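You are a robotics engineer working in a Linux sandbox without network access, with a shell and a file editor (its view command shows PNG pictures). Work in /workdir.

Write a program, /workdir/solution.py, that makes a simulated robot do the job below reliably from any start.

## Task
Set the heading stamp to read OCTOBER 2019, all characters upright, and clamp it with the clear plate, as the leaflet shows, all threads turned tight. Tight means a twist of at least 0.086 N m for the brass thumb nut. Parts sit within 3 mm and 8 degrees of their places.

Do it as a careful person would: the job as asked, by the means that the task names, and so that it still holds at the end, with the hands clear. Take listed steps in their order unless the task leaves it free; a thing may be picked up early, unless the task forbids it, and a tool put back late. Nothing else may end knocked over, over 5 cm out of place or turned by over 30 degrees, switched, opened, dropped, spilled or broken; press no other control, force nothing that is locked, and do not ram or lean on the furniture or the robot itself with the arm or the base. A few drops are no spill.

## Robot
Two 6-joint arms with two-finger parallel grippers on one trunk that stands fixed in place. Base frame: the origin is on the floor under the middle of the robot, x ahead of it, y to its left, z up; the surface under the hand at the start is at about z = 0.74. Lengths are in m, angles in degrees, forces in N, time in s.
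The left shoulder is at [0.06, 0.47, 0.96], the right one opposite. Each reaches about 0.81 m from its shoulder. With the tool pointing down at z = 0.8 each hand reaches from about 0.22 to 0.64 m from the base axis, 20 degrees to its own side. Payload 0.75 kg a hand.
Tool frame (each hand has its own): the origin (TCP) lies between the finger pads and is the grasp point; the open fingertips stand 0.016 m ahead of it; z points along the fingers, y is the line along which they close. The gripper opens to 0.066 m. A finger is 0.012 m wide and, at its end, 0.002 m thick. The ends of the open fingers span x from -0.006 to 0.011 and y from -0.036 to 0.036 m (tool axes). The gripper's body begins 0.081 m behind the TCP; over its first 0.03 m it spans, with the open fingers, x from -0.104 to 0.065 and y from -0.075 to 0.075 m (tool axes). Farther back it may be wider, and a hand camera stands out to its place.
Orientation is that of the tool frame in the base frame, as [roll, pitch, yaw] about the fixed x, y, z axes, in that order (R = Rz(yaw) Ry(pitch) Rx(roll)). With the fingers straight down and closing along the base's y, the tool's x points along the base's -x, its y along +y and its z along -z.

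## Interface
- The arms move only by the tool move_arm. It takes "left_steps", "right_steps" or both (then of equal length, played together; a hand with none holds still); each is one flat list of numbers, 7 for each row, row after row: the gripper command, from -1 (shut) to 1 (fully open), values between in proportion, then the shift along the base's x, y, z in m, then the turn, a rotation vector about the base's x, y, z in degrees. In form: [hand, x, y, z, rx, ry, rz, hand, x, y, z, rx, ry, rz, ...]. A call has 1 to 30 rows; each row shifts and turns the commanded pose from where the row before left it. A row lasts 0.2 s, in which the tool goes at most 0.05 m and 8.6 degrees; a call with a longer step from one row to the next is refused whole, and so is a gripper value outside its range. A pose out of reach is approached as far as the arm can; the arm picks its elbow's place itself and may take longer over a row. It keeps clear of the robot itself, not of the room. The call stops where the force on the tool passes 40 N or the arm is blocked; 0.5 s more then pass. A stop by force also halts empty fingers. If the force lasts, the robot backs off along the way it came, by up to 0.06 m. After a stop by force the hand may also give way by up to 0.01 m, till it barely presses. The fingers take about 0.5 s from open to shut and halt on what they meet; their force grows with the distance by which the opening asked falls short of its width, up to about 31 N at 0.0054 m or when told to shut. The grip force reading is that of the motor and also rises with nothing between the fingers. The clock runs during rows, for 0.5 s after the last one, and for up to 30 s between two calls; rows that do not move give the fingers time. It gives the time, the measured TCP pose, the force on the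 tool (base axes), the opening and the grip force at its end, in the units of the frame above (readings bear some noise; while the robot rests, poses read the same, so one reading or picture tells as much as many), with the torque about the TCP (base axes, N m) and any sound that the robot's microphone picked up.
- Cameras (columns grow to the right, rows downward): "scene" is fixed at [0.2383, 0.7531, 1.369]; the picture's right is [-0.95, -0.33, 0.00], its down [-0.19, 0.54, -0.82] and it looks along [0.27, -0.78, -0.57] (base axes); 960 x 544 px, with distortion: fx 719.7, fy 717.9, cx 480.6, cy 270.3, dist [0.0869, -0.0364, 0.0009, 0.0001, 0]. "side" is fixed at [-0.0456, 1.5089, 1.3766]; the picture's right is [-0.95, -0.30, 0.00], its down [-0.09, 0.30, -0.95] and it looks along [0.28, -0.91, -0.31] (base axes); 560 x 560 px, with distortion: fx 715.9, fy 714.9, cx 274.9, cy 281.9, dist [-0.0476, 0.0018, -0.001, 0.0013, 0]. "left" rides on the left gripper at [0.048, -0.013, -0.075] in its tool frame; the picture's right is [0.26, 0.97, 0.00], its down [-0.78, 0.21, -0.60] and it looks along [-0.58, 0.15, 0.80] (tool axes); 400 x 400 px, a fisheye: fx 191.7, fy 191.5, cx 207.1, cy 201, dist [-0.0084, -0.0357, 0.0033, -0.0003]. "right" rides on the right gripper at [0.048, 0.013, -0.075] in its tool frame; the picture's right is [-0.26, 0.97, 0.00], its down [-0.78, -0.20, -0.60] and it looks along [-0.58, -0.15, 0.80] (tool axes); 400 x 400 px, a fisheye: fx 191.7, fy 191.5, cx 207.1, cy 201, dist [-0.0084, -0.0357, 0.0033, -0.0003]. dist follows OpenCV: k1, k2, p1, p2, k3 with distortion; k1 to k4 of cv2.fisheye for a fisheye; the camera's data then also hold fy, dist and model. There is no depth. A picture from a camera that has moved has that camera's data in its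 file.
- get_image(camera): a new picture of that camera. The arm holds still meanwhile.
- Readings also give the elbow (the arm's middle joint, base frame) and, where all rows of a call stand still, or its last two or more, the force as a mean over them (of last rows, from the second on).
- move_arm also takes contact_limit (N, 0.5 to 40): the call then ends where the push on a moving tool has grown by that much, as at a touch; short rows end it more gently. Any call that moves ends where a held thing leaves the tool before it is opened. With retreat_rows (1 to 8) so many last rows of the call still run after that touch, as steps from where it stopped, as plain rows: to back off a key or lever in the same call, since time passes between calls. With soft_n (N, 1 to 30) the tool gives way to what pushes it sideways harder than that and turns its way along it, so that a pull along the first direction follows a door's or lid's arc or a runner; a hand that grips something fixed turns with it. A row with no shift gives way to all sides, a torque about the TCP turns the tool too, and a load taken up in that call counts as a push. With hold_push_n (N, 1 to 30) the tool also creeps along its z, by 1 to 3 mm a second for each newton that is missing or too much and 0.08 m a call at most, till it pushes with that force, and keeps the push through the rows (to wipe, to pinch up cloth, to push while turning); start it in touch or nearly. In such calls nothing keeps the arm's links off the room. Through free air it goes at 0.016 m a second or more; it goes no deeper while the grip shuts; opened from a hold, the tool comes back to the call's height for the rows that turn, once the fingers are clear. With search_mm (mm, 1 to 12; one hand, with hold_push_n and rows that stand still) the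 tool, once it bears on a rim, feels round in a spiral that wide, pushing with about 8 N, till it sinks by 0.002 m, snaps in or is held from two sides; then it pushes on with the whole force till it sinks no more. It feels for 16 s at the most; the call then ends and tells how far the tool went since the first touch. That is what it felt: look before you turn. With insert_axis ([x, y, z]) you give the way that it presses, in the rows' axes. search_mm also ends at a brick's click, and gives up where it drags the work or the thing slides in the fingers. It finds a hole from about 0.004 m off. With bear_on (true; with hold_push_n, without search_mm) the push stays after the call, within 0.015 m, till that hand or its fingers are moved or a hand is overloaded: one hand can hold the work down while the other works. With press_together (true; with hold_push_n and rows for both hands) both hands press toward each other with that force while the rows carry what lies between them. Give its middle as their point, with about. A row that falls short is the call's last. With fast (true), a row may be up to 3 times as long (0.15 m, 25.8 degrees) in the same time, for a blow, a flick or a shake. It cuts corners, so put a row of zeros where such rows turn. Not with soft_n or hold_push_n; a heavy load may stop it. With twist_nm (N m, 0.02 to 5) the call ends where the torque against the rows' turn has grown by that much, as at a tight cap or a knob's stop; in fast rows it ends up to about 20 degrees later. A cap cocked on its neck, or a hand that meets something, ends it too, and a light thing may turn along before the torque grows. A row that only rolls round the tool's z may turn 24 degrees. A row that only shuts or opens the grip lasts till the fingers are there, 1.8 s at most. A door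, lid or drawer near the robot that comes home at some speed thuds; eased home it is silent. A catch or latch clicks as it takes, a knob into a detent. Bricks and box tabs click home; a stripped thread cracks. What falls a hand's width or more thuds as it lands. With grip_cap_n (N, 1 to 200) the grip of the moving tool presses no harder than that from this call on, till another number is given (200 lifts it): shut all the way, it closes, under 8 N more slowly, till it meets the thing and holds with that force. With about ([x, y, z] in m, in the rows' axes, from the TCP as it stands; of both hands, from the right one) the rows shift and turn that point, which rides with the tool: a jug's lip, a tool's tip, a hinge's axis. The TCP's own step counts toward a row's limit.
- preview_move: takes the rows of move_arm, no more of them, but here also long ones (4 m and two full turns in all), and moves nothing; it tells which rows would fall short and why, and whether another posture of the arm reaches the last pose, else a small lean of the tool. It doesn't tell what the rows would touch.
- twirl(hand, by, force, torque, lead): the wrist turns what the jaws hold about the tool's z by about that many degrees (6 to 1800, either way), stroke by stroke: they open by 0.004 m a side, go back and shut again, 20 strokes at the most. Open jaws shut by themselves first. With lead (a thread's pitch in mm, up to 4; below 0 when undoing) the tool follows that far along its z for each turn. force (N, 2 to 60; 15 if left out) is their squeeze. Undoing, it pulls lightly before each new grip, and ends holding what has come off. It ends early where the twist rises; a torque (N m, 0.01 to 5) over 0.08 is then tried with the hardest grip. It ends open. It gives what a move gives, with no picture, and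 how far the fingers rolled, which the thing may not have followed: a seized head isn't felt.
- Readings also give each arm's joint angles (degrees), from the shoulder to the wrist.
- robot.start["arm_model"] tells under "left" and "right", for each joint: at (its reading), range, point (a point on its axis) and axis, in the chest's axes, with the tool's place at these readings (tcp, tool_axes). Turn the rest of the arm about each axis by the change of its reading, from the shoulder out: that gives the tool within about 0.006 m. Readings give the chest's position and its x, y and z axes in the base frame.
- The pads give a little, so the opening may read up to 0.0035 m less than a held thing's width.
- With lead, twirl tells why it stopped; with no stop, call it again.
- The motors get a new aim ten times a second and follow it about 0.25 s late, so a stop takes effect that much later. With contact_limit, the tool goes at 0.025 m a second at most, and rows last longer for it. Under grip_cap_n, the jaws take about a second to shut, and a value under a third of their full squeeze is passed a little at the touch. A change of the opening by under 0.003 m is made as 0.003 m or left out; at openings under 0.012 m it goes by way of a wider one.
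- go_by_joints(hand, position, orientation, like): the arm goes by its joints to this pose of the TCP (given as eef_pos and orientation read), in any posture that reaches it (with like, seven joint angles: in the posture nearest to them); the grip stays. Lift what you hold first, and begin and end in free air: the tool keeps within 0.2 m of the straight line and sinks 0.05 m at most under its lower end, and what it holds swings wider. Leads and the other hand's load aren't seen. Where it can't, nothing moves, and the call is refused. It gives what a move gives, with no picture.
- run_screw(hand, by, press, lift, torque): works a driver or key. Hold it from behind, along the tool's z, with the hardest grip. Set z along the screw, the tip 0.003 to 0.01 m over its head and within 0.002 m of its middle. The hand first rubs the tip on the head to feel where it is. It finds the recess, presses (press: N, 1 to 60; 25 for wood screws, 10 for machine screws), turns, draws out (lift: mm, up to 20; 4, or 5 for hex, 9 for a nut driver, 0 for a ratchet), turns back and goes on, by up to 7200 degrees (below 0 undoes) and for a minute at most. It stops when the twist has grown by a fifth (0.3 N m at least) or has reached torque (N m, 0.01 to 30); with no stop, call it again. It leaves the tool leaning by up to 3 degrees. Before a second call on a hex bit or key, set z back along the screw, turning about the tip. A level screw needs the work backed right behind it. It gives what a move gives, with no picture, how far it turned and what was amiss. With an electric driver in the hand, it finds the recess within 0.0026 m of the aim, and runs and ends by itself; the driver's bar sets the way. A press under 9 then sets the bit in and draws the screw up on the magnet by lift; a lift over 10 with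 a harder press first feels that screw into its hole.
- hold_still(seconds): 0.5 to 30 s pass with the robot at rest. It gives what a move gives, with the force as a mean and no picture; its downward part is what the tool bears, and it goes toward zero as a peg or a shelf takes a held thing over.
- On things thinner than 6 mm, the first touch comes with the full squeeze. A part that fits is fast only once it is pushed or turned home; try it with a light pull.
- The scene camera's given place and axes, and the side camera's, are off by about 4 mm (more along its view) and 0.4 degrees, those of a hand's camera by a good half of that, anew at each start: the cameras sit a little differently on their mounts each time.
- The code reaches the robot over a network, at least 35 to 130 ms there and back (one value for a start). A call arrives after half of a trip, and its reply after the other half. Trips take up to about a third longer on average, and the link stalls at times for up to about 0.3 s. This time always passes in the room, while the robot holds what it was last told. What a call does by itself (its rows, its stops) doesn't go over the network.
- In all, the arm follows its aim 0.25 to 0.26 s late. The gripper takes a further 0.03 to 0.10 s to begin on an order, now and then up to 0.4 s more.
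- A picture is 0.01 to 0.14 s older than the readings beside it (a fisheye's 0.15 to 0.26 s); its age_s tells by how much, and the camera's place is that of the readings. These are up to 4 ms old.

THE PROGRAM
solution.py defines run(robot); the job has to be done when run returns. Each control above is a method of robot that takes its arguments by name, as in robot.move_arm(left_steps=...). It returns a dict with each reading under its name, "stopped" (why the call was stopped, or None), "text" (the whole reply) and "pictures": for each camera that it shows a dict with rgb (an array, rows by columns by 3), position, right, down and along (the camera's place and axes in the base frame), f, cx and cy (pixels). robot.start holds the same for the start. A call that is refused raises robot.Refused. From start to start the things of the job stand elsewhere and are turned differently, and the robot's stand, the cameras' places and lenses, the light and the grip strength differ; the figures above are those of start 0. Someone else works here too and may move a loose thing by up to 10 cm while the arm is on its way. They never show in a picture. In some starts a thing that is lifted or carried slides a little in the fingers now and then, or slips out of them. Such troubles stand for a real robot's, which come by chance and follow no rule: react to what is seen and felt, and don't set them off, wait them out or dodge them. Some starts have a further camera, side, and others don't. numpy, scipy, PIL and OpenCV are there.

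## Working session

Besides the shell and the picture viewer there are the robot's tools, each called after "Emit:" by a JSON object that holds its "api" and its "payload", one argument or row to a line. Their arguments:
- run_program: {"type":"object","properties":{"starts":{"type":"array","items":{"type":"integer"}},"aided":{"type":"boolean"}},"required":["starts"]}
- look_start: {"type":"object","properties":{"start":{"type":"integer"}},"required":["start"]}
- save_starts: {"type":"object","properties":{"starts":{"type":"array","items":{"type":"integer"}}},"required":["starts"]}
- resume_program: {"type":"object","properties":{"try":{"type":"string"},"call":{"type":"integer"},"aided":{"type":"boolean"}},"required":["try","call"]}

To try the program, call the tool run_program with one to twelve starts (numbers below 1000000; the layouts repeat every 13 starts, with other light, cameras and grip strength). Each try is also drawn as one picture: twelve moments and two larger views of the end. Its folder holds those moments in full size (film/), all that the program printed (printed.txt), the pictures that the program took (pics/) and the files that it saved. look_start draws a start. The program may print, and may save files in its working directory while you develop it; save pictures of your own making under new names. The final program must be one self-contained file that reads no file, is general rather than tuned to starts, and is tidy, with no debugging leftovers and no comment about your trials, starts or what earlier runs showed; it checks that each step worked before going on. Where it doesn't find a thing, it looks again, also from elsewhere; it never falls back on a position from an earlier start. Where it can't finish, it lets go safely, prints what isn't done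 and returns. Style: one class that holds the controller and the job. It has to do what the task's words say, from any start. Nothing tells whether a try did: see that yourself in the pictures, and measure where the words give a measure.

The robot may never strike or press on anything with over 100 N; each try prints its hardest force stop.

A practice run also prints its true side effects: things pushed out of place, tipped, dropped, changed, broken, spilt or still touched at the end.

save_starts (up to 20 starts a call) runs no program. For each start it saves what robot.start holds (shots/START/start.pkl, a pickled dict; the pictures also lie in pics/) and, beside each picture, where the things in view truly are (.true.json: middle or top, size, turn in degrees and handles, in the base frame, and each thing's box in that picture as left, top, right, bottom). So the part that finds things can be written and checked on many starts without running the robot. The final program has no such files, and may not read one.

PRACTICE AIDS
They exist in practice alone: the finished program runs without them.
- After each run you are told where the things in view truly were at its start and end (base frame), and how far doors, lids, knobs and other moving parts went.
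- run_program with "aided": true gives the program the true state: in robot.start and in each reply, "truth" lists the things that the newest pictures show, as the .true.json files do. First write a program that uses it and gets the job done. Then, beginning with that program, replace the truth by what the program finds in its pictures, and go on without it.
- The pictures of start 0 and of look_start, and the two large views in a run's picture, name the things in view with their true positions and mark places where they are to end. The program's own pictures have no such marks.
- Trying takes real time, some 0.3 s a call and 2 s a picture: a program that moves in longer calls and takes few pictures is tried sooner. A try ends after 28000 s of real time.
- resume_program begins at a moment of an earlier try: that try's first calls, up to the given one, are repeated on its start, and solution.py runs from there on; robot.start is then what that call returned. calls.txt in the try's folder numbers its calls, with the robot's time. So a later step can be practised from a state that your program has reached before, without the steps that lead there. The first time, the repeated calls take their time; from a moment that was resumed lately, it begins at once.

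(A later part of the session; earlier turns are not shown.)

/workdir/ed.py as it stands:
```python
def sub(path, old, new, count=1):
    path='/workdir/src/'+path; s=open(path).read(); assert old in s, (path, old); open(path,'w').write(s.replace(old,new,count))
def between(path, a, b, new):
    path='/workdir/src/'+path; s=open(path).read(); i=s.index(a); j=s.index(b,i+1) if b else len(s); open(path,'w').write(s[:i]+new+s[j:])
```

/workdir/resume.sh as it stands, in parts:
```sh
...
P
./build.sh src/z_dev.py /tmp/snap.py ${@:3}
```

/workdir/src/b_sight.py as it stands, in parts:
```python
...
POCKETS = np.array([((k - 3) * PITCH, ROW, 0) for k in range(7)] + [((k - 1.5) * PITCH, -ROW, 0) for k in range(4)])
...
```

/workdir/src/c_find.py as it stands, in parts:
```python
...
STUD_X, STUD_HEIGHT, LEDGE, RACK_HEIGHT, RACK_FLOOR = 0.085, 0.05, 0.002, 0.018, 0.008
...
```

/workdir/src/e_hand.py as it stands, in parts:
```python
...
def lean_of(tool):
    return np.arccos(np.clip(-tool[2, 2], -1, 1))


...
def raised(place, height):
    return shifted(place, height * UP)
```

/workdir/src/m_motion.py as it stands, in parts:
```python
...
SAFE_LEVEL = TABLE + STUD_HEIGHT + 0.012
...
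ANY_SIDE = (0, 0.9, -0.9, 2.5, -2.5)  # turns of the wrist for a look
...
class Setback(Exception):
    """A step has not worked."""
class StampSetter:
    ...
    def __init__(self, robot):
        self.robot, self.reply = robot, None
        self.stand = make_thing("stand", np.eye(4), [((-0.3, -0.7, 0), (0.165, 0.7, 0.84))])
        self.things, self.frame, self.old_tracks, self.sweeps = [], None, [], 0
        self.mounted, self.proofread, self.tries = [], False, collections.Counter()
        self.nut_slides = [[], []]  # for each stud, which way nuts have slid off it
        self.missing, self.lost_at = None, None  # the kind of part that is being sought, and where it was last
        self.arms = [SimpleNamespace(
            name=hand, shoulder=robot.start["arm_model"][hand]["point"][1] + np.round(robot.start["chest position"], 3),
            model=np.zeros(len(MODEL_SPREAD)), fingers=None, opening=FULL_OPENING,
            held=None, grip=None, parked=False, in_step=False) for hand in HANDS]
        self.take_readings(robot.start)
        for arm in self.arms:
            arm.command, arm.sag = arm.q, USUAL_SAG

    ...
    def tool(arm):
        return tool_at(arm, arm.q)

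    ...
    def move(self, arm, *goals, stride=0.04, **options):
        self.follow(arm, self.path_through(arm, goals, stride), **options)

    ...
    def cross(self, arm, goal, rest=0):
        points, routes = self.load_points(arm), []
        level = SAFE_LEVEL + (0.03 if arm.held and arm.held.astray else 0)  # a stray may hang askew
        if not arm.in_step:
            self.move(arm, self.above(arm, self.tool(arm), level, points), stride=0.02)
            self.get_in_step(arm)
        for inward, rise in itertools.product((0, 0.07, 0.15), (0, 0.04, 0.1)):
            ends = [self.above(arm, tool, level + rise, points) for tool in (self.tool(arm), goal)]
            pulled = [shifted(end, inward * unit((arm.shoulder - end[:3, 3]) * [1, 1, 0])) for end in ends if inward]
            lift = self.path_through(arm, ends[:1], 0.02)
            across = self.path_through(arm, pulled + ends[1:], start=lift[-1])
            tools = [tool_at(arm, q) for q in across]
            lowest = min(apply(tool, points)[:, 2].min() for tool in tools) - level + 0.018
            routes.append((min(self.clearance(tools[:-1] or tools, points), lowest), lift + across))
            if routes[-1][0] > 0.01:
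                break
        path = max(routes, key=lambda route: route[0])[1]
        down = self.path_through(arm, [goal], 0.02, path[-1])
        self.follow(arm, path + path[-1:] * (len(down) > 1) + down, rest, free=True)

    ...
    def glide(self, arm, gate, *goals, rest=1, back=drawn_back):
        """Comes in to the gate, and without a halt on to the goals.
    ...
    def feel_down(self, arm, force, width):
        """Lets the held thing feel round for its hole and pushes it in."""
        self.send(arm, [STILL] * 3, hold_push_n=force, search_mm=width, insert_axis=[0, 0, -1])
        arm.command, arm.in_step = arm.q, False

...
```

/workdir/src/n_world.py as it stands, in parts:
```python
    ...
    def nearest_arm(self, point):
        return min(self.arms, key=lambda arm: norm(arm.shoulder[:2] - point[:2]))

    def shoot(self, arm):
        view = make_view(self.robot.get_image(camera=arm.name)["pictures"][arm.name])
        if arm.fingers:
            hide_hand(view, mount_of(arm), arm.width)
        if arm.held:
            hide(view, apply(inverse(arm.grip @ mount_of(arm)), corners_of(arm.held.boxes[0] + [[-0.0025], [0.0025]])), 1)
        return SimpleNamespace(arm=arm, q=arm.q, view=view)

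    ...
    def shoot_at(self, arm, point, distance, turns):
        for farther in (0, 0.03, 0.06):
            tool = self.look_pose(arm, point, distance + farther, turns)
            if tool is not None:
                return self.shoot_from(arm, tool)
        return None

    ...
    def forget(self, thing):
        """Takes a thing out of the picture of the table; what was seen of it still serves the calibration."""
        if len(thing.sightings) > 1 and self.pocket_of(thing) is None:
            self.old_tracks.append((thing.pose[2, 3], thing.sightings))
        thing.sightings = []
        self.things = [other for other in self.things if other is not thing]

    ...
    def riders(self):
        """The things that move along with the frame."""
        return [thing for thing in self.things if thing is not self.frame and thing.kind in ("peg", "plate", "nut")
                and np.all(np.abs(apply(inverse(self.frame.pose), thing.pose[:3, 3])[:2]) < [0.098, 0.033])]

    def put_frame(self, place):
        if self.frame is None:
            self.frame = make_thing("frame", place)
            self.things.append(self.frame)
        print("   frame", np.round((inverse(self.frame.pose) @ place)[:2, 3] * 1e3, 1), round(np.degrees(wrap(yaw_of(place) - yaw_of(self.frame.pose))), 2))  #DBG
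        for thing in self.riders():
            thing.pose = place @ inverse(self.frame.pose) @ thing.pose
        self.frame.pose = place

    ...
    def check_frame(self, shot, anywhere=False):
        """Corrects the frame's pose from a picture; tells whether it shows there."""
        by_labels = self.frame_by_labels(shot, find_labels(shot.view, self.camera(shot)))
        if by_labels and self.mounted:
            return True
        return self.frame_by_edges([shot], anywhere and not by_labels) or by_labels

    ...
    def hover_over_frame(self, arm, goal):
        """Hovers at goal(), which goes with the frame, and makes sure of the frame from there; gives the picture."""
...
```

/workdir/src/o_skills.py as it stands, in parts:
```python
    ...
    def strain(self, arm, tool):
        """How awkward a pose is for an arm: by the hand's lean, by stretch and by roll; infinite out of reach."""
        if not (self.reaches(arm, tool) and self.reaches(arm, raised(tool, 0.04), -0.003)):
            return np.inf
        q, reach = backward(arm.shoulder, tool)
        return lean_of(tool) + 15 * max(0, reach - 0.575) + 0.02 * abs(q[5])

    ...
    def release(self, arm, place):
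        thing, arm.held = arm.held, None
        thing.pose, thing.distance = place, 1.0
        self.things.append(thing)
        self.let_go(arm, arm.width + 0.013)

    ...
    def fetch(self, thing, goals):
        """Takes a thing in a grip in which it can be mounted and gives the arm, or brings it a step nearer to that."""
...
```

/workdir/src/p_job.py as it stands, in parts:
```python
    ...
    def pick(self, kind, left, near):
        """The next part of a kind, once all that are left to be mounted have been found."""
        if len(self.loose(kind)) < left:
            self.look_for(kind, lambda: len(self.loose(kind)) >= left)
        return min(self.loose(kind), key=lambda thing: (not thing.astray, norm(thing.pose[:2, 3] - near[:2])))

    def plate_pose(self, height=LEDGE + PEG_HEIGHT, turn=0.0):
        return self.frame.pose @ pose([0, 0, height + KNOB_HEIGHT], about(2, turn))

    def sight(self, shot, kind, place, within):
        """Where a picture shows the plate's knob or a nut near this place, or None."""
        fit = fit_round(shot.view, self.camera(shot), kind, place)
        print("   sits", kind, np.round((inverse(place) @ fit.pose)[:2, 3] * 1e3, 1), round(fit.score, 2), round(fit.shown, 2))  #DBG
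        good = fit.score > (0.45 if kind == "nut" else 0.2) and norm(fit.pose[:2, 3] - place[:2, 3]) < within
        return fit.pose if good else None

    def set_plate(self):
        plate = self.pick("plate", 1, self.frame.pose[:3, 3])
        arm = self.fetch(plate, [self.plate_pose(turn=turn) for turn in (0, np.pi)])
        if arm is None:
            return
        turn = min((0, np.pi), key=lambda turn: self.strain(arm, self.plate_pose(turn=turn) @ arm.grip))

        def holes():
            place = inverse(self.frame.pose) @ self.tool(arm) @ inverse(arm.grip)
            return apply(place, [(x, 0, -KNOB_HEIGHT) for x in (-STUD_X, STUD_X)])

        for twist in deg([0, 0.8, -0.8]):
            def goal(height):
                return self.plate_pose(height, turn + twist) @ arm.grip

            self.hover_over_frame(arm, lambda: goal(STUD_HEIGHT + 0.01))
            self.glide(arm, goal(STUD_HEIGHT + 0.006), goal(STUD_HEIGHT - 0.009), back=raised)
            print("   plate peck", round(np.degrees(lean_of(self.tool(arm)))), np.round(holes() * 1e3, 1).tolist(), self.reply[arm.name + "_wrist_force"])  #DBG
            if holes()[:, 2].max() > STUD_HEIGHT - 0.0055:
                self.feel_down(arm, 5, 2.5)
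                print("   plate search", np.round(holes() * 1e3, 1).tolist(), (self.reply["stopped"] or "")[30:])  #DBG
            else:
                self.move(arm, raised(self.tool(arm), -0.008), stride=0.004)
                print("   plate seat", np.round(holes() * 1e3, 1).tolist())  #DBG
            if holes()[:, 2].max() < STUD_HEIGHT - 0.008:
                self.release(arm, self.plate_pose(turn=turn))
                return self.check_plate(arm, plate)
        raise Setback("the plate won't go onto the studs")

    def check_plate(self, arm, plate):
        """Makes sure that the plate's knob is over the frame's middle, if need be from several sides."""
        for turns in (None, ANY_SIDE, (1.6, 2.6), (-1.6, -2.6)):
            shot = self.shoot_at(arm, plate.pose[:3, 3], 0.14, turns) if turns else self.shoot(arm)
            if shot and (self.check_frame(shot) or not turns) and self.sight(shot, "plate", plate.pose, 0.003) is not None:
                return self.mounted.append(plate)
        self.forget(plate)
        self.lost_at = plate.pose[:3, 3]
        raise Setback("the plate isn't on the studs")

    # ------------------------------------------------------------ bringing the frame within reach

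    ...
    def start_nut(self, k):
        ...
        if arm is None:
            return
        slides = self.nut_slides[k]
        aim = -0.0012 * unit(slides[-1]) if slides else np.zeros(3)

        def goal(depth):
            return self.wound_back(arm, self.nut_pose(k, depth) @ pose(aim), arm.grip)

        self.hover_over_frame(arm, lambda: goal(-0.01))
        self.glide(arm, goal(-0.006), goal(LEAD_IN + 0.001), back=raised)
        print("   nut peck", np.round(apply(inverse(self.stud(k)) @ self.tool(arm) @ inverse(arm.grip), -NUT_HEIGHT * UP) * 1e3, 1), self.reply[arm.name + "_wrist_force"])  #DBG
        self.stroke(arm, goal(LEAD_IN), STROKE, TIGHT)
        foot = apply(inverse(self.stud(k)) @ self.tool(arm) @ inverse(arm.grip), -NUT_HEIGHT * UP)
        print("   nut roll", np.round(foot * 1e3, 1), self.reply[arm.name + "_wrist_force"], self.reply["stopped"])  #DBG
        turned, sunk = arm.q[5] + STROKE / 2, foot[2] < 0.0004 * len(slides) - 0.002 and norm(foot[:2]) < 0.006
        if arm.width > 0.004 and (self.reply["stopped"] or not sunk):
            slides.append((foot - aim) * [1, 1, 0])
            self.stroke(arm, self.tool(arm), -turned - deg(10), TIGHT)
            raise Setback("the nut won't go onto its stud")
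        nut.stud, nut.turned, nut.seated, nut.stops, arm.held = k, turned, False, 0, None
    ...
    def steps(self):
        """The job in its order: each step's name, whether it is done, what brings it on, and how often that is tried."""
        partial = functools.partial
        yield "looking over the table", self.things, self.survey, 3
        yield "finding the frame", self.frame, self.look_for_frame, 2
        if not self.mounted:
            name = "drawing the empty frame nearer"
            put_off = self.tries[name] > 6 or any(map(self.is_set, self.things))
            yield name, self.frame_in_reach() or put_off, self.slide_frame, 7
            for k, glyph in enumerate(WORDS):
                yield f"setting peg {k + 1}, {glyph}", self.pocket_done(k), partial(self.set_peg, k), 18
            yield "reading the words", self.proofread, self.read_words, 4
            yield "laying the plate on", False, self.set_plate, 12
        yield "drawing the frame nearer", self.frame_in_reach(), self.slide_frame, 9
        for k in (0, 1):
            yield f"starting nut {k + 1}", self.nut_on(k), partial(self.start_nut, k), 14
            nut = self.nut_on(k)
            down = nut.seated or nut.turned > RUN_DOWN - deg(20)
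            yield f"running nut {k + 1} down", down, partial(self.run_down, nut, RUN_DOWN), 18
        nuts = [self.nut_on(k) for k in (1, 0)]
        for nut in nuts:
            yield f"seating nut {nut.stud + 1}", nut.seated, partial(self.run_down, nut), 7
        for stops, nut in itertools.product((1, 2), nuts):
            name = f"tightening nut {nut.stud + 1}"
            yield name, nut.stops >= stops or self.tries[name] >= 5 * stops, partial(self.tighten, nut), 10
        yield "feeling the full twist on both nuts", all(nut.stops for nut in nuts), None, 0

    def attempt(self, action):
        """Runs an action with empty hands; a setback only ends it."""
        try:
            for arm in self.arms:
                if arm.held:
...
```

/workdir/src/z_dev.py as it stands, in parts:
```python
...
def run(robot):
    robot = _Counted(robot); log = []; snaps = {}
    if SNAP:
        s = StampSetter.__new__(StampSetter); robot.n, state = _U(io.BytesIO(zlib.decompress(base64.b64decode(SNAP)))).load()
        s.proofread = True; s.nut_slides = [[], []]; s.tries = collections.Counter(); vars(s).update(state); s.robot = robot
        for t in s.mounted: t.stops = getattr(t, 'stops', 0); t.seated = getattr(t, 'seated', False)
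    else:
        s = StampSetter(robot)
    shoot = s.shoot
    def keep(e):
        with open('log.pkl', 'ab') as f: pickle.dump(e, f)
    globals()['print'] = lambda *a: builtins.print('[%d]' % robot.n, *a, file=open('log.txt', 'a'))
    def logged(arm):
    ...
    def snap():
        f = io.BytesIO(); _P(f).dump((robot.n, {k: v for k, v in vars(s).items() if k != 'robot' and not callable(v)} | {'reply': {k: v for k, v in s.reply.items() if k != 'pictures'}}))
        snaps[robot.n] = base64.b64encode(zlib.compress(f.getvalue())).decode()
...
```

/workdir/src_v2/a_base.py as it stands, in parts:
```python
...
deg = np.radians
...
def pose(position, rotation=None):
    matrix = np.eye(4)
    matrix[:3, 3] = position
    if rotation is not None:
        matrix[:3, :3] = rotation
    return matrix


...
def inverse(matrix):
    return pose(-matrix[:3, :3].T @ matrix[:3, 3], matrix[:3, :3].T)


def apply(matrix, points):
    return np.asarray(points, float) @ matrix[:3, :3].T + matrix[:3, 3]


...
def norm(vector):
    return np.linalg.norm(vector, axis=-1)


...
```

```bash
cd /workdir && cp -r src src_bak_0430 && cat > /tmp/e1.py <<'EOF'
from ed import *
between('p_job.py', '    def set_plate(self):', '    # ------------------------------------------------------------ bringing the frame within reach', '''    def set_plate(self):
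        """Lays the plate over the studs; one that is caught on a stud tilts in the fingers and is taken anew."""
        plate = self.pick("plate", 1, self.frame.pose[:3, 3])
        arm = self.fetch(plate, [self.plate_pose(turn=turn) for turn in (0, np.pi)])
        if arm is None:
            return
        turn = min((0, np.pi), key=lambda turn: self.strain(arm, self.plate_pose(turn=turn) @ arm.grip))
        twist = next(self.plate_twists)

        def goal(height):
            return self.plate_pose(height, turn + twist) @ arm.grip

        def gap():
            return (self.tool(arm) @ inverse(arm.grip) - self.plate_pose())[2, 3]

        self.hover_over_frame(arm, lambda: goal(STUD_HEIGHT + 0.01))
        self.glide(arm, goal(STUD_HEIGHT + 0.006), goal(STUD_HEIGHT - 0.009), back=raised)
        print("   plate peck", round(np.degrees(lean_of(self.tool(arm)))), np.round((inverse(self.plate_pose()) @ self.tool(arm) @ inverse(arm.grip))[:3, 3] * 1e3, 1), self.reply[arm.name + "_wrist_force"])  #DBG
        if gap() < 0.0095:
            self.move(arm, raised(self.tool(arm), -0.008), stride=0.004)
            print("   plate seat", round(gap() * 1e3, 1))  #DBG
        for _ in range(2):
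            if gap() > 0.0025:
                self.feel_down(arm, 5, 2.5)
                print("   plate search", np.round((inverse(self.plate_pose()) @ self.tool(arm) @ inverse(arm.grip))[:3, 3] * 1e3, 1), (self.reply["stopped"] or "")[30:])  #DBG
        if gap() > 0.0045 or arm.width < 0.004:
            raise Setback("the plate won't go onto the studs")
        self.release(arm, self.plate_pose(turn=turn))
        self.mounted.append(plate)
        shot = self.shoot(arm)
        self.check_frame(shot)
        self.plate_seen = self.sight(shot, "plate", plate.pose, 0.0022) is not None

    def plate_sits(self):
        """Whether the plate's knob shows over the frame's middle from one of several sides."""
        plate = self.mounted[0]
        for turns in (ANY_SIDE, (1.6, 2.6), (-1.6, -2.6), (0.9, -0.9)):
            shot = self.shoot_at(self.nearest_arm(plate.pose[:3, 3]), plate.pose[:3, 3], 0.14, turns)
            if shot and self.check_frame(shot) and self.sight(shot, "plate", plate.pose, 0.0022) is not None:
                return True
        return False

    def check_plate(self):
        self.plate_seen = self.plate_sits()
        if not self.plate_seen:
            plate = self.mounted.pop()
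            self.forget(plate)
            self.lost_at = plate.pose[:3, 3]
            raise Setback("the plate isn't on the studs")

''')
sub('p_job.py', '''        self.hover_over_frame(arm, lambda: goal(-0.01))
''', '''        self.hover_over_frame(arm, lambda: goal(-0.01))
        if len(self.mounted) == 1 and not self.plate_seen:
            raise Setback("the frame has moved, so the plate may have")
''')
sub('p_job.py', '''            yield "laying the plate on", False, self.set_plate, 12
''', '''            yield "laying the plate on", False, self.set_plate, 16
        yield "checking the plate", self.plate_seen or len(self.mounted) > 1, self.check_plate, 16
''')
sub('p_job.py', '''all(nut.stops for nut in nuts), None, 0
''', '''all(nut.stops for nut in nuts), None, 0
        yield "seeing the plate in its place under the nuts", self.approved, self.approve, 2

    def approve(self):
        self.approved = self.plate_sits()
''')
sub('n_world.py', '''        for thing in self.riders():
            thing.pose = place''', '''        self.plate_seen &= norm(apply(place, POCKETS) - apply(self.frame.pose, POCKETS)).max() < 0.01
        for thing in self.riders():
            thing.pose = place''')
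sub('m_motion.py', '''        self.mounted, self.proofread, self.tries = [], False, collections.Counter()
''', '''        self.mounted, self.tries = [], collections.Counter()
        self.proofread, self.plate_seen, self.approved = False, False, False
        self.plate_twists = itertools.cycle(deg([0, 0, 0.8, -0.8]))
''')
sub('m_motion.py', '''        level = SAFE_LEVEL + (0.03 if arm.held and arm.held.astray else 0)  # a stray may hang askew
''', '''        hangs_askew = arm.held and arm.held.astray
        level = SAFE_LEVEL + (0.03 if hangs_askew else 0.018 if self.mounted else 0)
''')
sub('z_dev.py', "s.proofread = True;", "s.proofread = True; s.plate_seen = True; s.approved = False; s.plate_twists = itertools.cycle(deg([0, 0, 0.8, -0.8]));")
sub('z_dev.py', "if k != 'robot' and not callable(v)}", "if k not in ('robot', 'plate_twists') and not callable(v)}")
EOF
python3 /tmp/e1.py 2>&1 || (cp /tmp/e1.py . && python3 e1.py); cat ed.py; cat src/x_nuts.py; ./resume.sh 058_start314 356 src/x_nuts.py
```

```text
def sub(path, old, new, count=1):
    path='/workdir/src/'+path; s=open(path).read(); assert old in s, (path, old); open(path,'w').write(s.replace(old,new,count))
def between(path, a, b, new):
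    path='/workdir/src/'+path; s=open(path).read(); i=s.index(a); j=s.index(b,i+1) if b else len(s); open(path,'w').write(s[:i]+new+s[j:])

def experiment(s):
    steps = s.steps
    s.steps = lambda: itertools.takewhile(lambda step: 'seating' not in step[0] and not ('running' in step[0] and not step[1] and s.nut_on(0).turned > 10), steps())
    s.run()
[62, 73, 98, 113, 135, 154, 168, 186, 203, 219, 238, 252, 271, 288, 307, 323, 343, 356, 373, 385, 401, 411, 422, 432, 442, 452, 462, 472, 488, 498, 508, 521, 532, 542, 552, 562, 571, 584, 592, 607, 618, 630, 645]
2186 solution.py
```

```bash
cd /workdir && rm -f e1.py; diff -r src_bak_0430 src | head -150
```

```text
diff -r src_bak_0430/m_motion.py src/m_motion.py
28c28,30
<         self.mounted, self.proofread, self.tries = [], False, collections.Counter()
---
>         self.mounted, self.tries = [], collections.Counter()
>         self.proofread, self.plate_seen, self.approved = False, False, False
>         self.plate_twists = itertools.cycle(deg([0, 0, 0.8, -0.8]))
178c180,181
<         level = SAFE_LEVEL + (0.03 if arm.held and arm.held.astray else 0)  # a stray may hang askew
---
>         hangs_askew = arm.held and arm.held.astray
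>         level = SAFE_LEVEL + (0.03 if hangs_askew else 0.018 if self.mounted else 0)
diff -r src_bak_0430/n_world.py src/n_world.py
230a231
>         self.plate_seen &= norm(apply(place, POCKETS) - apply(self.frame.pose, POCKETS)).max() < 0.01
diff -r src_bak_0430/p_job.py src/p_job.py
20a21
>         """Lays the plate over the studs; one that is caught on a stud tilts in the fingers and is taken anew."""
25a27
>         twist = next(self.plate_twists)
27,38c29,42
<         def holes():
<             place = inverse(self.frame.pose) @ self.tool(arm) @ inverse(arm.grip)
<             return apply(place, [(x, 0, -KNOB_HEIGHT) for x in (-STUD_X, STUD_X)])
< 
<         for twist in deg([0, 0.8, -0.8]):
<             def goal(height):
<                 return self.plate_pose(height, turn + twist) @ arm.grip
< 
<             self.hover_over_frame(arm, lambda: goal(STUD_HEIGHT + 0.01))
<             self.glide(arm, goal(STUD_HEIGHT + 0.006), goal(STUD_HEIGHT - 0.009), back=raised)
<             print("   plate peck", round(np.degrees(lean_of(self.tool(arm)))), np.round(holes() * 1e3, 1).tolist(), self.reply[arm.name + "_wrist_force"])  #DBG
<             if holes()[:, 2].max() > STUD_HEIGHT - 0.0055:
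---
>         def goal(height):
>             return self.plate_pose(height, turn + twist) @ arm.grip
> 
>         def gap():
>             return (self.tool(arm) @ inverse(arm.grip) - self.plate_pose())[2, 3]
> 
>         self.hover_over_frame(arm, lambda: goal(STUD_HEIGHT + 0.01))
>         self.glide(arm, goal(STUD_HEIGHT + 0.006), goal(STUD_HEIGHT - 0.009), back=raised)
>         print("   plate peck", round(np.degrees(lean_of(self.tool(arm)))), np.round((inverse(self.plate_pose()) @ self.tool(arm) @ inverse(arm.grip))[:3, 3] * 1e3, 1), self.reply[arm.name + "_wrist_force"])  #DBG
>         if gap() < 0.0095:
>             self.move(arm, raised(self.tool(arm), -0.008), stride=0.004)
>             print("   plate seat", round(gap() * 1e3, 1))  #DBG
>         for _ in range(2):
>             if gap() > 0.0025:
40,57c44,68
<                 print("   plate search", np.round(holes() * 1e3, 1).tolist(), (self.reply["stopped"] or "")[30:])  #DBG
<             else:
<                 self.move(arm, raised(self.tool(arm), -0.008), stride=0.004)
<                 print("   plate seat", np.round(holes() * 1e3, 1).tolist())  #DBG
<             if holes()[:, 2].max() < STUD_HEIGHT - 0.008:
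<                 self.release(arm, self.plate_pose(turn=turn))
<                 return self.check_plate(arm, plate)
<         raise Setback("the plate won't go onto the studs")
< 
<     def check_plate(self, arm, plate):
<         """Makes sure that the plate's knob is over the frame's middle, if need be from several sides."""
<         for turns in (None, ANY_SIDE, (1.6, 2.6), (-1.6, -2.6)):
<             shot = self.shoot_at(arm, plate.pose[:3, 3], 0.14, turns) if turns else self.shoot(arm)
<             if shot and (self.check_frame(shot) or not turns) and self.sight(shot, "plate", plate.pose, 0.003) is not None:
<                 return self.mounted.append(plate)
<         self.forget(plate)
<         self.lost_at = plate.pose[:3, 3]
<         raise Setback("the plate isn't on the studs")
---
>                 print("   plate search", np.round((inverse(self.plate_pose()) @ self.tool(arm) @ inverse(arm.grip))[:3, 3] * 1e3, 1), (self.reply["stopped"] or "")[30:])  #DBG
>         if gap() > 0.0045 or arm.width < 0.004:
>             raise Setback("the plate won't go onto the studs")
>         self.release(arm, self.plate_pose(turn=turn))
>         self.mounted.append(plate)
>         shot = self.shoot(arm)
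>         self.check_frame(shot)
>         self.plate_seen = self.sight(shot, "plate", plate.pose, 0.0022) is not None
> 
>     def plate_sits(self):
>         """Whether the plate's knob shows over the frame's middle from one of several sides."""
>         plate = self.mounted[0]
>         for turns in (ANY_SIDE, (1.6, 2.6), (-1.6, -2.6), (0.9, -0.9)):
>             shot = self.shoot_at(self.nearest_arm(plate.pose[:3, 3]), plate.pose[:3, 3], 0.14, turns)
>             if shot and self.check_frame(shot) and self.sight(shot, "plate", plate.pose, 0.0022) is not None:
>                 return True
>         return False
> 
>     def check_plate(self):
>         self.plate_seen = self.plate_sits()
>         if not self.plate_seen:
>             plate = self.mounted.pop()
>             self.forget(plate)
>             self.lost_at = plate.pose[:3, 3]
>             raise Setback("the plate isn't on the studs")
167a179,180
>         if len(self.mounted) == 1 and not self.plate_seen:
>             raise Setback("the frame has moved, so the plate may have")
250c263,264
<             yield "laying the plate on", False, self.set_plate, 12
---
>             yield "laying the plate on", False, self.set_plate, 16
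>         yield "checking the plate", self.plate_seen or len(self.mounted) > 1, self.check_plate, 16
263a278,281
>         yield "seeing the plate in its place under the nuts", self.approved, self.approve, 2
> 
>     def approve(self):
>         self.approved = self.plate_sits()
diff -r src_bak_0430/z_dev.py src/z_dev.py
24c24
<         s.proofread = True; s.nut_slides = [[], []]; s.tries = collections.Counter(); vars(s).update(state); s.robot = robot
---
>         s.proofread = True; s.plate_seen = True; s.approved = False; s.plate_twists = itertools.cycle(deg([0, 0, 0.8, -0.8])); s.nut_slides = [[], []]; s.tries = collections.Counter(); vars(s).update(state); s.robot = robot
40c40
<         f = io.BytesIO(); _P(f).dump((robot.n, {k: v for k, v in vars(s).items() if k != 'robot' and not callable(v)} | {'reply': {k: v for k, v in s.reply.items() if k != 'pictures'}}))
---
>         f = io.BytesIO(); _P(f).dump((robot.n, {k: v for k, v in vars(s).items() if k not in ('robot', 'plate_twists') and not callable(v)} | {'reply': {k: v for k, v in s.reply.items() if k != 'pictures'}}))
```

Emit:
{"api": "resume_program", "payload": {
  "try": "058_start314",
  "call": 356
}}

```text
start 314: the program ran to its end; ended at 1045 s after 59 calls; force stops 0; side effects: none; picture: runs/060_start314/film.png
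truly, at the start (base frame, m): stamp frame middle [0.48, -0.02, 0.765], turned -90.0 degrees; letter o peg middle [0.63, 0.215, 0.756], turned -91.0 degrees; letter c peg middle [0.376, 0.037, 0.756], turned 179.0 degrees; letter t peg middle [0.369, -0.031, 0.756], turned -174.0 degrees; letter o peg middle [0.348, -0.085, 0.756], turned -102.0 degrees; letter b peg middle [0.643, 0.182, 0.756], turned 168.0 degrees; letter e peg middle [0.353, 0.09, 0.756], turned 36.0 degrees; letter r peg middle [0.559, 0.092, 0.756], turned -67.0 degrees; figure two peg middle [0.302, -0.047, 0.756], turned -175.0 degrees; figure zero peg middle [0.61, -0.241, 0.756], turned -33.0 degrees; figure one peg middle [0.561, -0.372, 0.756], turned -176.0 degrees; figure nine peg middle [0.553, -0.259, 0.756], turned 141.0 degrees; clear clamp plate middle [0.609, -0.046, 0.753], turned -69.0 degrees; brass thumb nut middle [0.365, -0.267, 0.747], turned -121.0 degrees; brass thumb nut middle [0.565, -0.181, 0.747], turned 94.0 degrees; letter m peg middle [0.478, 0.153, 0.764], turned -90.0 degrees
truly, at the end (base frame, m): stamp frame middle [0.475, -0.018, 0.765], turned -86.0 degrees; letter o peg middle [0.492, -0.017, 0.758], turned -86.0 degrees; letter c peg middle [0.49, 0.023, 0.758], turned -86.0 degrees; letter t peg middle [0.491, 0.004, 0.758], turned -86.0 degrees; letter o peg middle [0.488, 0.044, 0.758], turned -86.0 degrees; letter b peg middle [0.495, -0.037, 0.758], turned -86.0 degrees; letter e peg middle [0.496, -0.058, 0.758], turned -86.0 degrees; letter r peg middle [0.498, -0.078, 0.758], turned -86.0 degrees; figure two peg middle [0.454, 0.011, 0.758], turned -86.0 degrees; figure zero peg middle [0.457, -0.01, 0.758], turned -87.0 degrees; figure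 one peg middle [0.457, -0.03, 0.758], turned -86.0 degrees; figure nine peg middle [0.459, -0.051, 0.758], turned -86.0 degrees; clear clamp plate middle [0.475, -0.019, 0.788], turned -86.0 degrees; brass thumb nut middle [0.365, -0.267, 0.747], turned -121.0 degrees; brass thumb nut middle [0.469, 0.066, 0.792], turned 166.0 degrees; figure three peg middle [0.501, -0.277, 0.764], turned -180.0 degrees
```

```bash
cd /workdir; cut -c1-220 runs/060_start314/log.txt
```

```text
[360]    descended [ 0.  -0.7  0.4]
[361]    took right plate None width 0.0148 lean 16 room 0.03
[364]    frame [-0.7 -1.2] 0.16
[364]    frame [0.4 0.9] -0.36
[365]    plate peck 17 [-1.9  1.2 14.8] [-9.0, -12.3, 6.9]
[366]    text move_arm ['the right tool went since the first touch: [-0.001, -0.0006, -0.0068]']
[366]    plate search [-1.3  0.2  8. ]  it sank and bears again, or is held from two sides; the commanded pose is now the measured one
[367]    text move_arm ['the right tool went since the first touch: [-0.0027, -0.0029, -0.0067]']
[367]    plate search [ 0.  -1.8 -0.6]  it sank and bears again, or is held from two sides; the commanded pose is now the measured one
[370]    frame [-0.4 -0.9] 0.32
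[370]    sits plate [0.2 0.2] 0.53 1.0
[370] starting nut 1 921.3
[372]    sync
[374]    frame [0.5 0.3] 0.09
[378]    descended [ 0.3 -0.4  0.4]
[379]    took right nut None width 0.0177 lean 5 room 0.02
[382]    set down [0.4 0. ] [0.8 0.  0.4]
[389]    frame [ 0.5 -0.8] -0.46
[390]    descended [ 1.1  1.9 -0.2]
[391]    took left nut None width 0.018 lean 0 room 0.017
[395]    frame [-0.4 -0.1] -0.01
[396]    nut peck [-0.7  1.3  0.8] [1.6, -0.6, 9.7]
[398]    nut roll [ 0.6  0.4 -3.1] [8.2, -9.1, -5.2] None
[400] running nut 1 down 1001.3
[404]    sits nut [1.2 0.8] 0.62 1.0
[404]    frame [1.2 0.8] 0.0
[405]    descended [-1.2 -0.   0.8]
[408]    stroke 0 0.06 600 300 False 0.0174 [-1.4  0.8 -5.5] [] 
[412]    sync
[415] Done.
[415] peak MB 183 cpu 5
```

```bash
cd /workdir && sed -n 1,383p src/c_find.py
```

```text
# ---------------------------------------------------------------- finding things

PEG_HALF, PEG_HEIGHT, RUBBER = 0.008, 0.033, 0.003
NUT_RADIUS, NUT_HEIGHT = 0.009, 0.014
KNOB_RADIUS, KNOB_HEIGHT, SHEET = 0.008, 0.026, 0.006
STUD_X, STUD_HEIGHT, LEDGE, RACK_HEIGHT, RACK_FLOOR = 0.085, 0.05, 0.002, 0.018, 0.008
ON_TOP = TABLE + RACK_HEIGHT + PEG_HEIGHT  # the label of a peg that stands on a rack or the frame, not in a pocket
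RACK_SIZES = np.array([(0.088, 0.063), (0.064, 0.043)])  # half their lengths and widths
BODIES = {  # boxes in each thing's own axes: at the middle of its top, for the frame of its foot
    "peg": [((-PEG_HALF, -PEG_HALF, -PEG_HEIGHT), (PEG_HALF, PEG_HALF, 0))],
    "nut": [((-NUT_RADIUS, -NUT_RADIUS, -NUT_HEIGHT), (NUT_RADIUS, NUT_RADIUS, 0))],
    "plate": [((-KNOB_RADIUS, -KNOB_RADIUS, -KNOB_HEIGHT), (KNOB_RADIUS, KNOB_RADIUS, 0)),
              ((-0.095, -0.028, -KNOB_HEIGHT), (0.095, 0.028, SHEET - KNOB_HEIGHT))],
    "frame": [((-0.098, -0.033, 0), (0.098, 0.033, FRAME_HEIGHT))]
    + [((x - 0.003, -0.003, 0), (x + 0.003, 0.003, STUD_HEIGHT)) for x in (-STUD_X, STUD_X)],
}


class Thing(SimpleNamespace):
    __eq__, __hash__ = object.__eq__, object.__hash__


def make_thing(kind, place, boxes=None, **more):
    return Thing(kind=kind, pose=place, boxes=np.array(boxes or BODIES[kind], float),
                 **{"glyph": None, "sure": True, "astray": False, "sightings": [], "distance": 1.0, "shot": None, **more})


def corners_of(box):
    return np.array(list(itertools.product(*np.transpose(box))))


def distance_to(thing, points):
    """How far points are from a thing; below zero inside it."""
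    local = apply(inverse(thing.pose), points)[..., None, :]
    gaps = np.maximum(thing.boxes[:, 0] - local, local - thing.boxes[:, 1])
    return (norm(np.maximum(gaps, 0)) + np.minimum(gaps.max(-1), 0)).min(-1)


def middle_of(thing):
    return apply(thing.pose, thing.boxes[0].mean(0))


def tilt_of(place):
    """By how many quarter turns a pose is off upright."""
    return round(1 - place[2, 2])


def resting(kind, xy, heading=0.0, tilt=0, floor=0.0):
    """The pose of a part with its middle over xy, tipped toward the heading by so many quarter turns."""
    box, turn = np.array(BODIES[kind][0]), about(2, heading) @ about(1, tilt * np.pi / 2)
    return pose([*xy[:2], TABLE + floor + np.abs(turn[2]) @ np.ptp(box, axis=0) / 2], turn) @ pose(-box.mean(0))


def from_above(view, camera, z, step=0.001, distance=0.27):
    """The picture laid onto the level z: its points, colours, and where it shows them well."""
    points = flat_grid(0.22, 0.22, step) + [camera[0, 3], camera[1, 3], z]
    local = apply(inverse(camera), points)
    pixels = project(view, local)
    shown = (sample(view.clear, pixels, cv2.INTER_NEAREST) > 0) & (local[..., 2] > 0)
    shown &= norm(local) < min(distance, (camera[2, 3] - z) / 0.6)
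    return points, sample(view.rgb, pixels), shown


def stands_out(values, shown, inner, outer):
    """By how much a spot of the inner size exceeds its surround, sizes in cells."""
    weights = shown.astype(np.float32)
    sums = [[cv2.boxFilter(np.float32(layer), -1, (size, size), normalize=False) for size in (inner, inner + 4, outer)]
            for layer in (values * weights, weights)]
    (spot, near, far), (spot_area, near_area, far_area) = sums
    return (spot / inner ** 2 - (far - near) / (far_area - near_area + 1)) * (spot_area > 0.95 * inner ** 2)


def find_labels(view, camera):
    """Readings of all labels on standing pegs, with poses in the camera's axes."""
    points, rgb, shown = from_above(view, camera, TABLE + PEG_HEIGHT + 0.003)
    paper = cv2.morphologyEx(np.log(rgb[..., 2] + 6), cv2.MORPH_CLOSE, np.ones((5, 5)))
    found = []
    for cell in peaks(stands_out(paper, shown, 11, 27), 0.15, 15)[:30]:
        readings = read_label(view, inverse(camera) @ pose(points[cell]))
        if readings and readings[0].score > 0.75 and readings[0].whole > 0.75:
            place = readings[0].pose[:3, 3]
            if abs(apply(camera, place)[2] - points[cell][2]) < 0.02 and all(
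                    norm(other[0].pose[:3, 3] - place) > 0.01 for other in found):
                found.append(readings)
    return found


def blob_rectangles(mask, points, least_area):
    """The pose and half sizes of the smallest rectangle round each large patch, its long side along x."""
    patches, count = ndimage.label(mask)
    cell, found = abs(points[0, 1, 0] - points[0, 0, 0]), []
    for patch in range(1, count + 1):
        inside = points[patches == patch]
        if len(inside) * cell ** 2 > least_area:
            middle, sizes, angle = cv2.minAreaRect(np.float32(inside[:, :2]))
            found.append((standing(middle, deg(angle + 90 * (sizes[0] < sizes[1]))), np.sort(sizes)[::-1] / 2))
    return found


def tidied(mask, fill, trim):
    mask = cv2.morphologyEx(np.uint8(mask), cv2.MORPH_CLOSE, np.ones((fill, fill)))
    return cv2.morphologyEx(mask, cv2.MORPH_OPEN, cv2.getStructuringElement(cv2.MORPH_ELLIPSE, (trim, trim))) > 0


def best_rectangle(shares, points, half):
    """The mean and the pose of the rectangle of this half size that covers most of a map."""
    grid, found = flat_grid(0.12, 0.12, abs(points[0, 1, 0] - points[0, 0, 0])), []
    for yaw in deg(np.arange(0, 180, 2)):
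        inside = np.float32(np.all(np.abs(grid @ about(2, yaw))[..., :2] < half, -1))
        means = cv2.filter2D(np.float32(shares), -1, inside / inside.sum(), borderType=cv2.BORDER_CONSTANT)
        _, best, _, (column, row) = cv2.minMaxLoc(means)
        found.append((best, standing(points[row, column], yaw)))
    return max(found, key=lambda item: item[0])


def find_furniture(sights):
    """The racks (dark wood) and the leaflet (paler than the table), from many views and their cameras."""
    points = flat_grid(0.35, 0.6, 0.003) + [0.55, -0.05, TABLE]
    votes = np.zeros((2, 2) + points.shape[:2])
    for (view, camera), (k, height) in itertools.product(sights, enumerate((RACK_HEIGHT, 0))):
        local = apply(inverse(camera), points + UP * height)
        pixels = project(view, local)
        rgb, shown = sample(view.rgb, pixels), sample(view.clear, pixels, cv2.INTER_NEAREST) * (norm(local) < 0.4)
        red, blue, light = against_table(rgb, points, shown > 0)
        weight = shown * ((camera[2, 3] - TABLE) / norm(local)) ** 4 * (1 if height else rgb[..., 1] < 250)
        like = (red > 0) & (walnut(red, blue, light) > 0.145) if height else (blue > 0.2) & ~is_teal(rgb)
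        votes[k] += [weight * like, weight]
    dark, pale = votes[:, 0] / (votes[:, 1] + 0.01)
    things = []
    for half in RACK_SIZES:
        share, place = best_rectangle(dark, points, half)
        if share > 0.5:
            things.append(make_thing("rack", place, [((*(-half - 0.002), 0), (*(half + 0.002), RACK_HEIGHT))]))
            dark[distance_to(things[-1], points) < 0.005] = 0
    patches, count = ndimage.label(tidied(pale > 0.5, 3, 13))
    sheet = patches == 1 + np.argmax([np.sum(patches == patch + 1) for patch in range(count)] or [0])
    rows = np.nonzero(sheet.any(1))[0]
    if len(rows) > 40:
        x, y = points[rows, sheet[rows].argmax(1), :2].T
        slope = np.median((x[20:] - x[:-20]) / (y[20:] - y[:-20]))
        edge = standing([np.percentile(x - slope * (y - y.mean()), 25), y.mean()], -np.arctan(slope))
        half = max(0.24, 0.45 - np.ptp(y) / 2)
        things.append(make_thing("leaflet", edge @ pose([0, 0, 0], about(1, deg(25))), [((0, -half, 0), (0.2, half, 0.31))]))
    return things


def fit_on_table(view, camera, place, marks, strength, spread, reaches):
    """Fits a thing that rests as place says but for a shift and a turn along the table; poses in the base frame."""
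    along = np.abs(place[2, :3]) < 0.5
    spreads = np.r_[np.where(along, spread[0], 0.0003), np.where(along, 0.002, spread[1])]
    fit = fit_outline(view, inverse(camera) @ place, marks, strength, spreads, reaches)
    found = camera @ fit.pose
    fit.pose = pose([*found[:2, 3], place[2, 3]], about(2, yaw_of(found @ inverse(place))) @ place[:3, :3])
    return fit


def fit_frame(view, camera, place):
    return fit_on_table(view, camera, place, FRAME_MARKS, teal_edge, (0.01, 0.1), (5, 3, 2, 1.5))


def merit(fit):
    return fit.hits * fit.score


def best_frame_fit(view, camera, guesses):
    """The frame's best fit near the guesses or, since its pockets repeat, near a pose that looks alike."""
    best = max((fit_frame(view, camera, guess) for guess in guesses), key=merit)
    for _ in range(2):
        rival = max((fit_frame(view, camera, best.pose @ other) for other in LOOK_ALIKES), key=merit)
        if merit(rival) < 1.25 * merit(best):
            break
        best = rival
    return best


def frame_guesses(view, camera):
    """Poses of the frame that suit the teal patches, which may show only a part of it."""
    points, rgb, shown = from_above(view, camera, TABLE + FRAME_HEIGHT, 0.002, 0.33)
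    return [place @ pose([end * (half[0] - 0.099), 0, 0], about(2, turn))
            for place, half in blob_rectangles(tidied(is_teal(rgb) & shown, 5, 1), points, 0.004)
            if 0.06 < half[0] < 0.112 and 0.027 < half[1] < 0.045 for turn in (0, np.pi) for end in (-1, 0, 1)]


def cylinder(radius, height):
    ring = np.array([radius * about(2, angle)[:, 0] for angle in deg(np.arange(0, 360, 15))])
    return [np.vstack([ring, ring - UP * height]), ring]


SHAPES = {  # convex parts of even colour
    "nut": cylinder(0.0088, 0.0133),
    "plate": cylinder(0.0078, 0.0183),
    "peg": [corners_of(box) for box in (
        ((-PEG_HALF, -PEG_HALF, RUBBER - PEG_HEIGHT), (PEG_HALF, PEG_HALF, 0)),
        ((-PEG_HALF, -PEG_HALF, RUBBER - PEG_HEIGHT), (-PEG_HALF, PEG_HALF, 0)),
        ((-0.007, -0.007, -PEG_HEIGHT), (0.007, 0.007, RUBBER - PEG_HEIGHT)),
        ((-0.0075, -0.0075, 0), (0.0075, 0.0075, 0)))],
}
PLATE_RIM = rectangle(0, 0, 0.095, 0.028, SHEET - KNOB_HEIGHT, 0.008)


def paint_shape(kind, place, eye, middle, half, step):
    """One layer for each part of a thing, as the eye sees it on a level grid round a middle."""
    parts = SHAPES[kind]
    canvas = np.zeros((4 * round(half / step) + 1,) * 2, np.uint8)
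    for k in sorted(range(len(parts)), key=lambda k: -norm(apply(place, parts[k].mean(0)) - eye) * (k != 1)):
        flat = on_level(pose(eye), apply(place, parts[k]) - eye, middle[2]) - middle
        cells = np.round((flat[:, :2] * [1, -1] + half) / step * 32)
        cv2.fillConvexPoly(canvas, cv2.convexHull(np.int32(cells)), k + 1, shift=4)
    return [blur(canvas == k + 1, 0.007 * norm(middle - eye) / step)[::2, ::2] for k in range(len(parts))]


def match_shape(view, camera, kind, places, reach, step):
    """Shifts a thing along the table till its parts explain most of the picture's fine detail."""
    middle, eye = apply(places[0], SHAPES[kind][0].mean(0)), camera[:3, 3]
    half, coarse = 0.028 if kind == "peg" else 0.02, 0.004 / step
    pixels = project(view, apply(inverse(camera), flat_grid(half + reach, half + reach, step) + middle))
    shown = np.float32(sample(view.clear, pixels, cv2.INTER_NEAREST))[..., None]
    looks = looks_of(sample(view.rgb, pixels)) * TELLING * shown
    detail = np.float32((looks - blur(looks, coarse) / (blur(shown, coarse)[..., None] + 1e-6)) * shown)
    best = SimpleNamespace(gain=-1.0)
    for place in places:
        layers = np.array([layer - blur(layer, coarse) for layer in paint_shape(kind, place, eye, middle, half, step)])
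        sums = np.array([[cv2.matchTemplate(channel, layer, cv2.TM_CCORR) for channel in cv2.split(detail)]
                         for layer in layers])
        overlap = np.einsum("ixy,jxy->ij", layers, layers) + 1e-6 / step ** 2 * np.eye(len(layers))
        colours = np.einsum("ij,jcxy->icxy", np.linalg.inv(overlap), sums)
        gains = (colours * sums).sum((0, 1))
        fine = cv2.resize(gains, None, fx=3, fy=3, interpolation=cv2.INTER_CUBIC)
        _, gain, _, cell = cv2.minMaxLoc(fine)
        if gain > best.gain:
            column, row = np.array(cell) // 3
            near = blur(np.abs(layers).sum(0) > 0.1, 1) > 0.1
            window = detail[row:row + len(near), column:column + len(near)]
            best = SimpleNamespace(
                gain=gain, score=gain / (np.sum(window[near] ** 2) + 1e-6),
                colours=colours[:, :, row, column] / TELLING,
                pose=shifted(place, [*((np.array(cell) - (len(fine) - 1) / 2) * step / 3 * [1, -1]), 0]),
                shown=shown[row:row + len(near), column:column + len(near)][near].mean())
    return best


def fit_lying(view, camera, xy):
    """Fits a peg on its side: roughly, then all round its rubber, since its shadow can pass for it, then finely."""
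    def fit_near(middle, headings, reach, step):
        return match_shape(view, camera, "peg", [resting("peg", middle, heading, 1) for heading in headings], reach, step)

    around = deg(np.arange(0, 360, 10))
    rough = fit_near(xy, around, 0.018, 0.001)
    if rough.score > 0.35:
        rough = max(rough, fit_near(apply(rough.pose, -PEG_HEIGHT * UP), around, 0.02, 0.001), key=lambda fit: fit.gain)
    headings = bearing(rough.pose[:3, 2]) + deg(np.arange(-8, 9, 2))
    return fit_near(apply(rough.pose, -PEG_HEIGHT / 2 * UP), headings, 0.002, 0.0005)


def fit_round(view, camera, kind, place):
    return match_shape(view, camera, kind, [match_shape(view, camera, kind, [place], 0.008, 0.001).pose], 0.002, 0.0005)


def fit_plate(view, camera, knob):
    """Turns the plate about its knob till its bluish sheet fits; gives the step of tint at its rim and the pose."""
    def step_at(yaw, gap):
        place = inverse(camera) @ knob @ pose([0, 0, 0], about(2, yaw))
        pixels = [project(view, apply(place, PLATE_RIM[:, :3] + side * gap * PLATE_RIM[:, 3:6])) for side in (-1, 1)]
        inside, outside = (tints(sample(view.rgb, at)) for at in pixels)
        shown = np.all([sample(view.clear, at, cv2.INTER_NEAREST) for at in pixels], 0)
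        return np.clip((inside - outside) @ [-0.7, 1], -0.15, 0.15)[shown].sum() / (shown.sum() + 20)

    yaw = max(deg(np.arange(0, 180, 2)), key=lambda yaw: step_at(yaw, 0.003))
    near = yaw + deg(np.arange(-3, 3.1, 0.25))
    steps = np.array([step_at(yaw, 0.0015) + step_at(yaw, 0.0025) for yaw in near]) / 2
    return steps.max(), knob @ pose([0, 0, 0], about(2, np.average(near, weights=np.exp((steps - steps.max()) / 0.004))))


def without(view, camera, things):
    """The view with these things marked as not clear."""
    view = SimpleNamespace(**{**vars(view), "clear": view.clear.copy()})
    for thing in things:
        for box in thing.boxes:
            corners = apply(inverse(camera) @ thing.pose, corners_of(box + [[-0.0025], [0.0025]]))
            if thing.kind != "leaflet" and norm(corners).min() < 0.35:
                hide(view, corners, 1)
    return view


def find_loose(view, camera, known):
    """Nuts, the plate and pegs on their sides, away from the known things."""
    view = without(view, camera, known)
    points, rgb, shown = from_above(view, camera, TABLE + 0.012)
    shown &= points[..., 0] > NEAR_EDGE - 0.02
    for thing in known:
        if thing.kind == "leaflet":
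            shown &= apply(inverse(thing.pose), points)[..., 0] < -0.004
    brass, wood = stands_out(tints(rgb) @ [-0.5, -1], shown, 13, 35), stands_out(tints(rgb) @ [1, 0.15], shown, 13, 41)
    found = []
    for cell in peaks(brass, 0.22, 21)[:3]:
        fit = fit_round(view, camera, "nut", resting("nut", points[cell]))
        if fit.score > 0.55 and fit.shown > 0.8:
            found.append(make_thing("nut", fit.pose))
    for cell in peaks(wood, 0.045, 31)[:5]:
        if brass[cell] > 0.3 or any(distance_to(thing, points[cell]) < 0.01 for thing in found if thing.kind != "plate"):
            continue
        knob = fit_round(view, camera, "plate", resting("plate", points[cell]))
        peg = fit_lying(view, camera, points[cell])
        if knob.gain > 0.55 * peg.gain:
            step, place = fit_plate(view, camera, knob.pose)
            if knob.score > 0.35 and knob.shown > 0.8 and step > 0.025:
                found.append(make_thing("plate", place))
        elif peg.score > 0.48 and peg.shown > 0.8:
            found.append(make_thing("peg", peg.pose, sure=peg.colours[2, 0] > 0.24))
    return found


def oblong(half_x, half_y):
    return lambda x, y: np.minimum(half_x - np.abs(x), half_y - np.abs(y))


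def disc(radius, hole=-1.0):
    return lambda x, y: np.minimum(radius - np.hypot(x, y), np.hypot(x, y) - hole)


FACES = {  # for each way to rest: the tilt, the height of the face that is on top, and how deep a point lies within it
    "peg": [(1, 0.016, oblong(0.015, 0.008)), (1, 0.02, oblong(0.0125, 0.008))],  # flat, or sloping into a pocket
    "nut": [(0, 0.0133, disc(0.0088)), (1, 0.011, oblong(0.0067, 0.0088)), (2, 0.0133, disc(0.0088, 0.0028))],
    "plate": [(0, KNOB_HEIGHT, disc(0.0078))],
}
FLOORS = (0.0, RACK_HEIGHT, PEG_HEIGHT + 0.005)  # the table, a rack or the frame, the tops of pegs


def edge_field(layers):
    """Edges as complex numbers of twice their direction, so that it is all one which side is the lighter."""
    down, right = np.gradient(np.atleast_3d(blur(layers, 0.7)), axis=(0, 1))
    return np.complex64(((right + 1j * down) ** 2).sum(-1))


def match_face(field, like, depth, heading):
    """(score, cell) where a face has the right colour and shows an edge on all four sides."""
    x, y, _ = np.moveaxis(flat_grid(0.018, 0.018, 0.001) @ about(2, heading), -1, 0)
    rim = edge_field(np.clip(depth(x, y) / 0.001 + 0.5, 0, 1))
    side = np.argmin([depth(x + dx, y + dy) for dx, dy in ((1e-4, 0), (-1e-4, 0), (0, 1e-4), (0, -1e-4))], 0).ravel()
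    whole = sum(cv2.filter2D(part(field), -1, part(rim)) for part in (np.real, np.imag)) / np.abs(rim).sum()
    for row, column in peaks(whole * (blur(like, 3) > 0.5), 0.5, 15)[:6]:
        window = np.s_[row - 18:row + 19, column - 18:column + 19]
        sides = np.bincount(side, (field[window] * rim.conj()).real.ravel()) / np.bincount(side, np.abs(rim).ravel())
        if like[window][depth(x, y) > 0.002].mean() > 0.7:
            yield (sides.mean() + sides.min()) / 2, (row, column)


def find_astray(view, camera, known, kind):
    """Parts of a kind that lie on or against other things or the wrong way up, the clearest first."""
    found = []
    for (tilt, height, depth), floor in itertools.product(FACES[kind], FLOORS):
        points, rgb, shown = from_above(view, camera, TABLE + floor + height, distance=0.25)
        red, blue, light = against_table(rgb, points, shown)
        field = edge_field(np.dstack([red, blue, light]) * TELLING)
        field *= shown / (np.abs(field) + 3 * np.median(np.abs(field[shown])) + 1e-9)
        like = shown & (blue < -0.25)
        if kind != "nut":
            higher = [thing for thing in known if thing.kind in FACES and thing.pose[2, 3] > TABLE + floor + 0.005]
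            like = from_above(without(view, camera, higher), camera, TABLE + floor + height, distance=0.25)[2]
            like &= (blue > -0.25) & (red > -0.08) & (walnut(red, blue, light) < 0.185)
        for heading in deg(np.arange(0, 180, 7.5)) if tilt == 1 else [0]:
            for score, cell in match_face(field, like, depth, heading):
                foot = np.r_[points[cell][:2], TABLE + floor]
                under, within = (min(distance_to(thing, foot + z * UP) for thing in known) for z in (-0.006, 0.008))
                if within > 0 and (under < 0.006 or not floor):
                    found.append((score * (1 if tilt else 0.87), unit(points[cell] - camera[:3, 3]),
                                  resting(kind, foot, heading, tilt, floor)))
    rays, things = [], []
    for score, ray, place in sorted(found, key=lambda item: -item[0]):
        if score > 0.5 and all(norm(ray - other) > 0.1 for other in rays):
            rays.append(ray)
            things.append(make_thing(kind, fit_plate(view, camera, place)[1] if kind == "plate" else place, astray=True))
    return things


def lined_up(found, before):
    """A stray's pose, turned about its middle as near to an earlier one as its looks allow."""
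    turn, middle = yaw_of(before @ inverse(found.pose)), middle_of(found)
    if found.kind != "nut" or tilt_of(found.pose) == 1:
        turn -= wrap(turn, np.pi)
    return pose(middle, about(2, turn)) @ pose(-middle) @ found.pose
```

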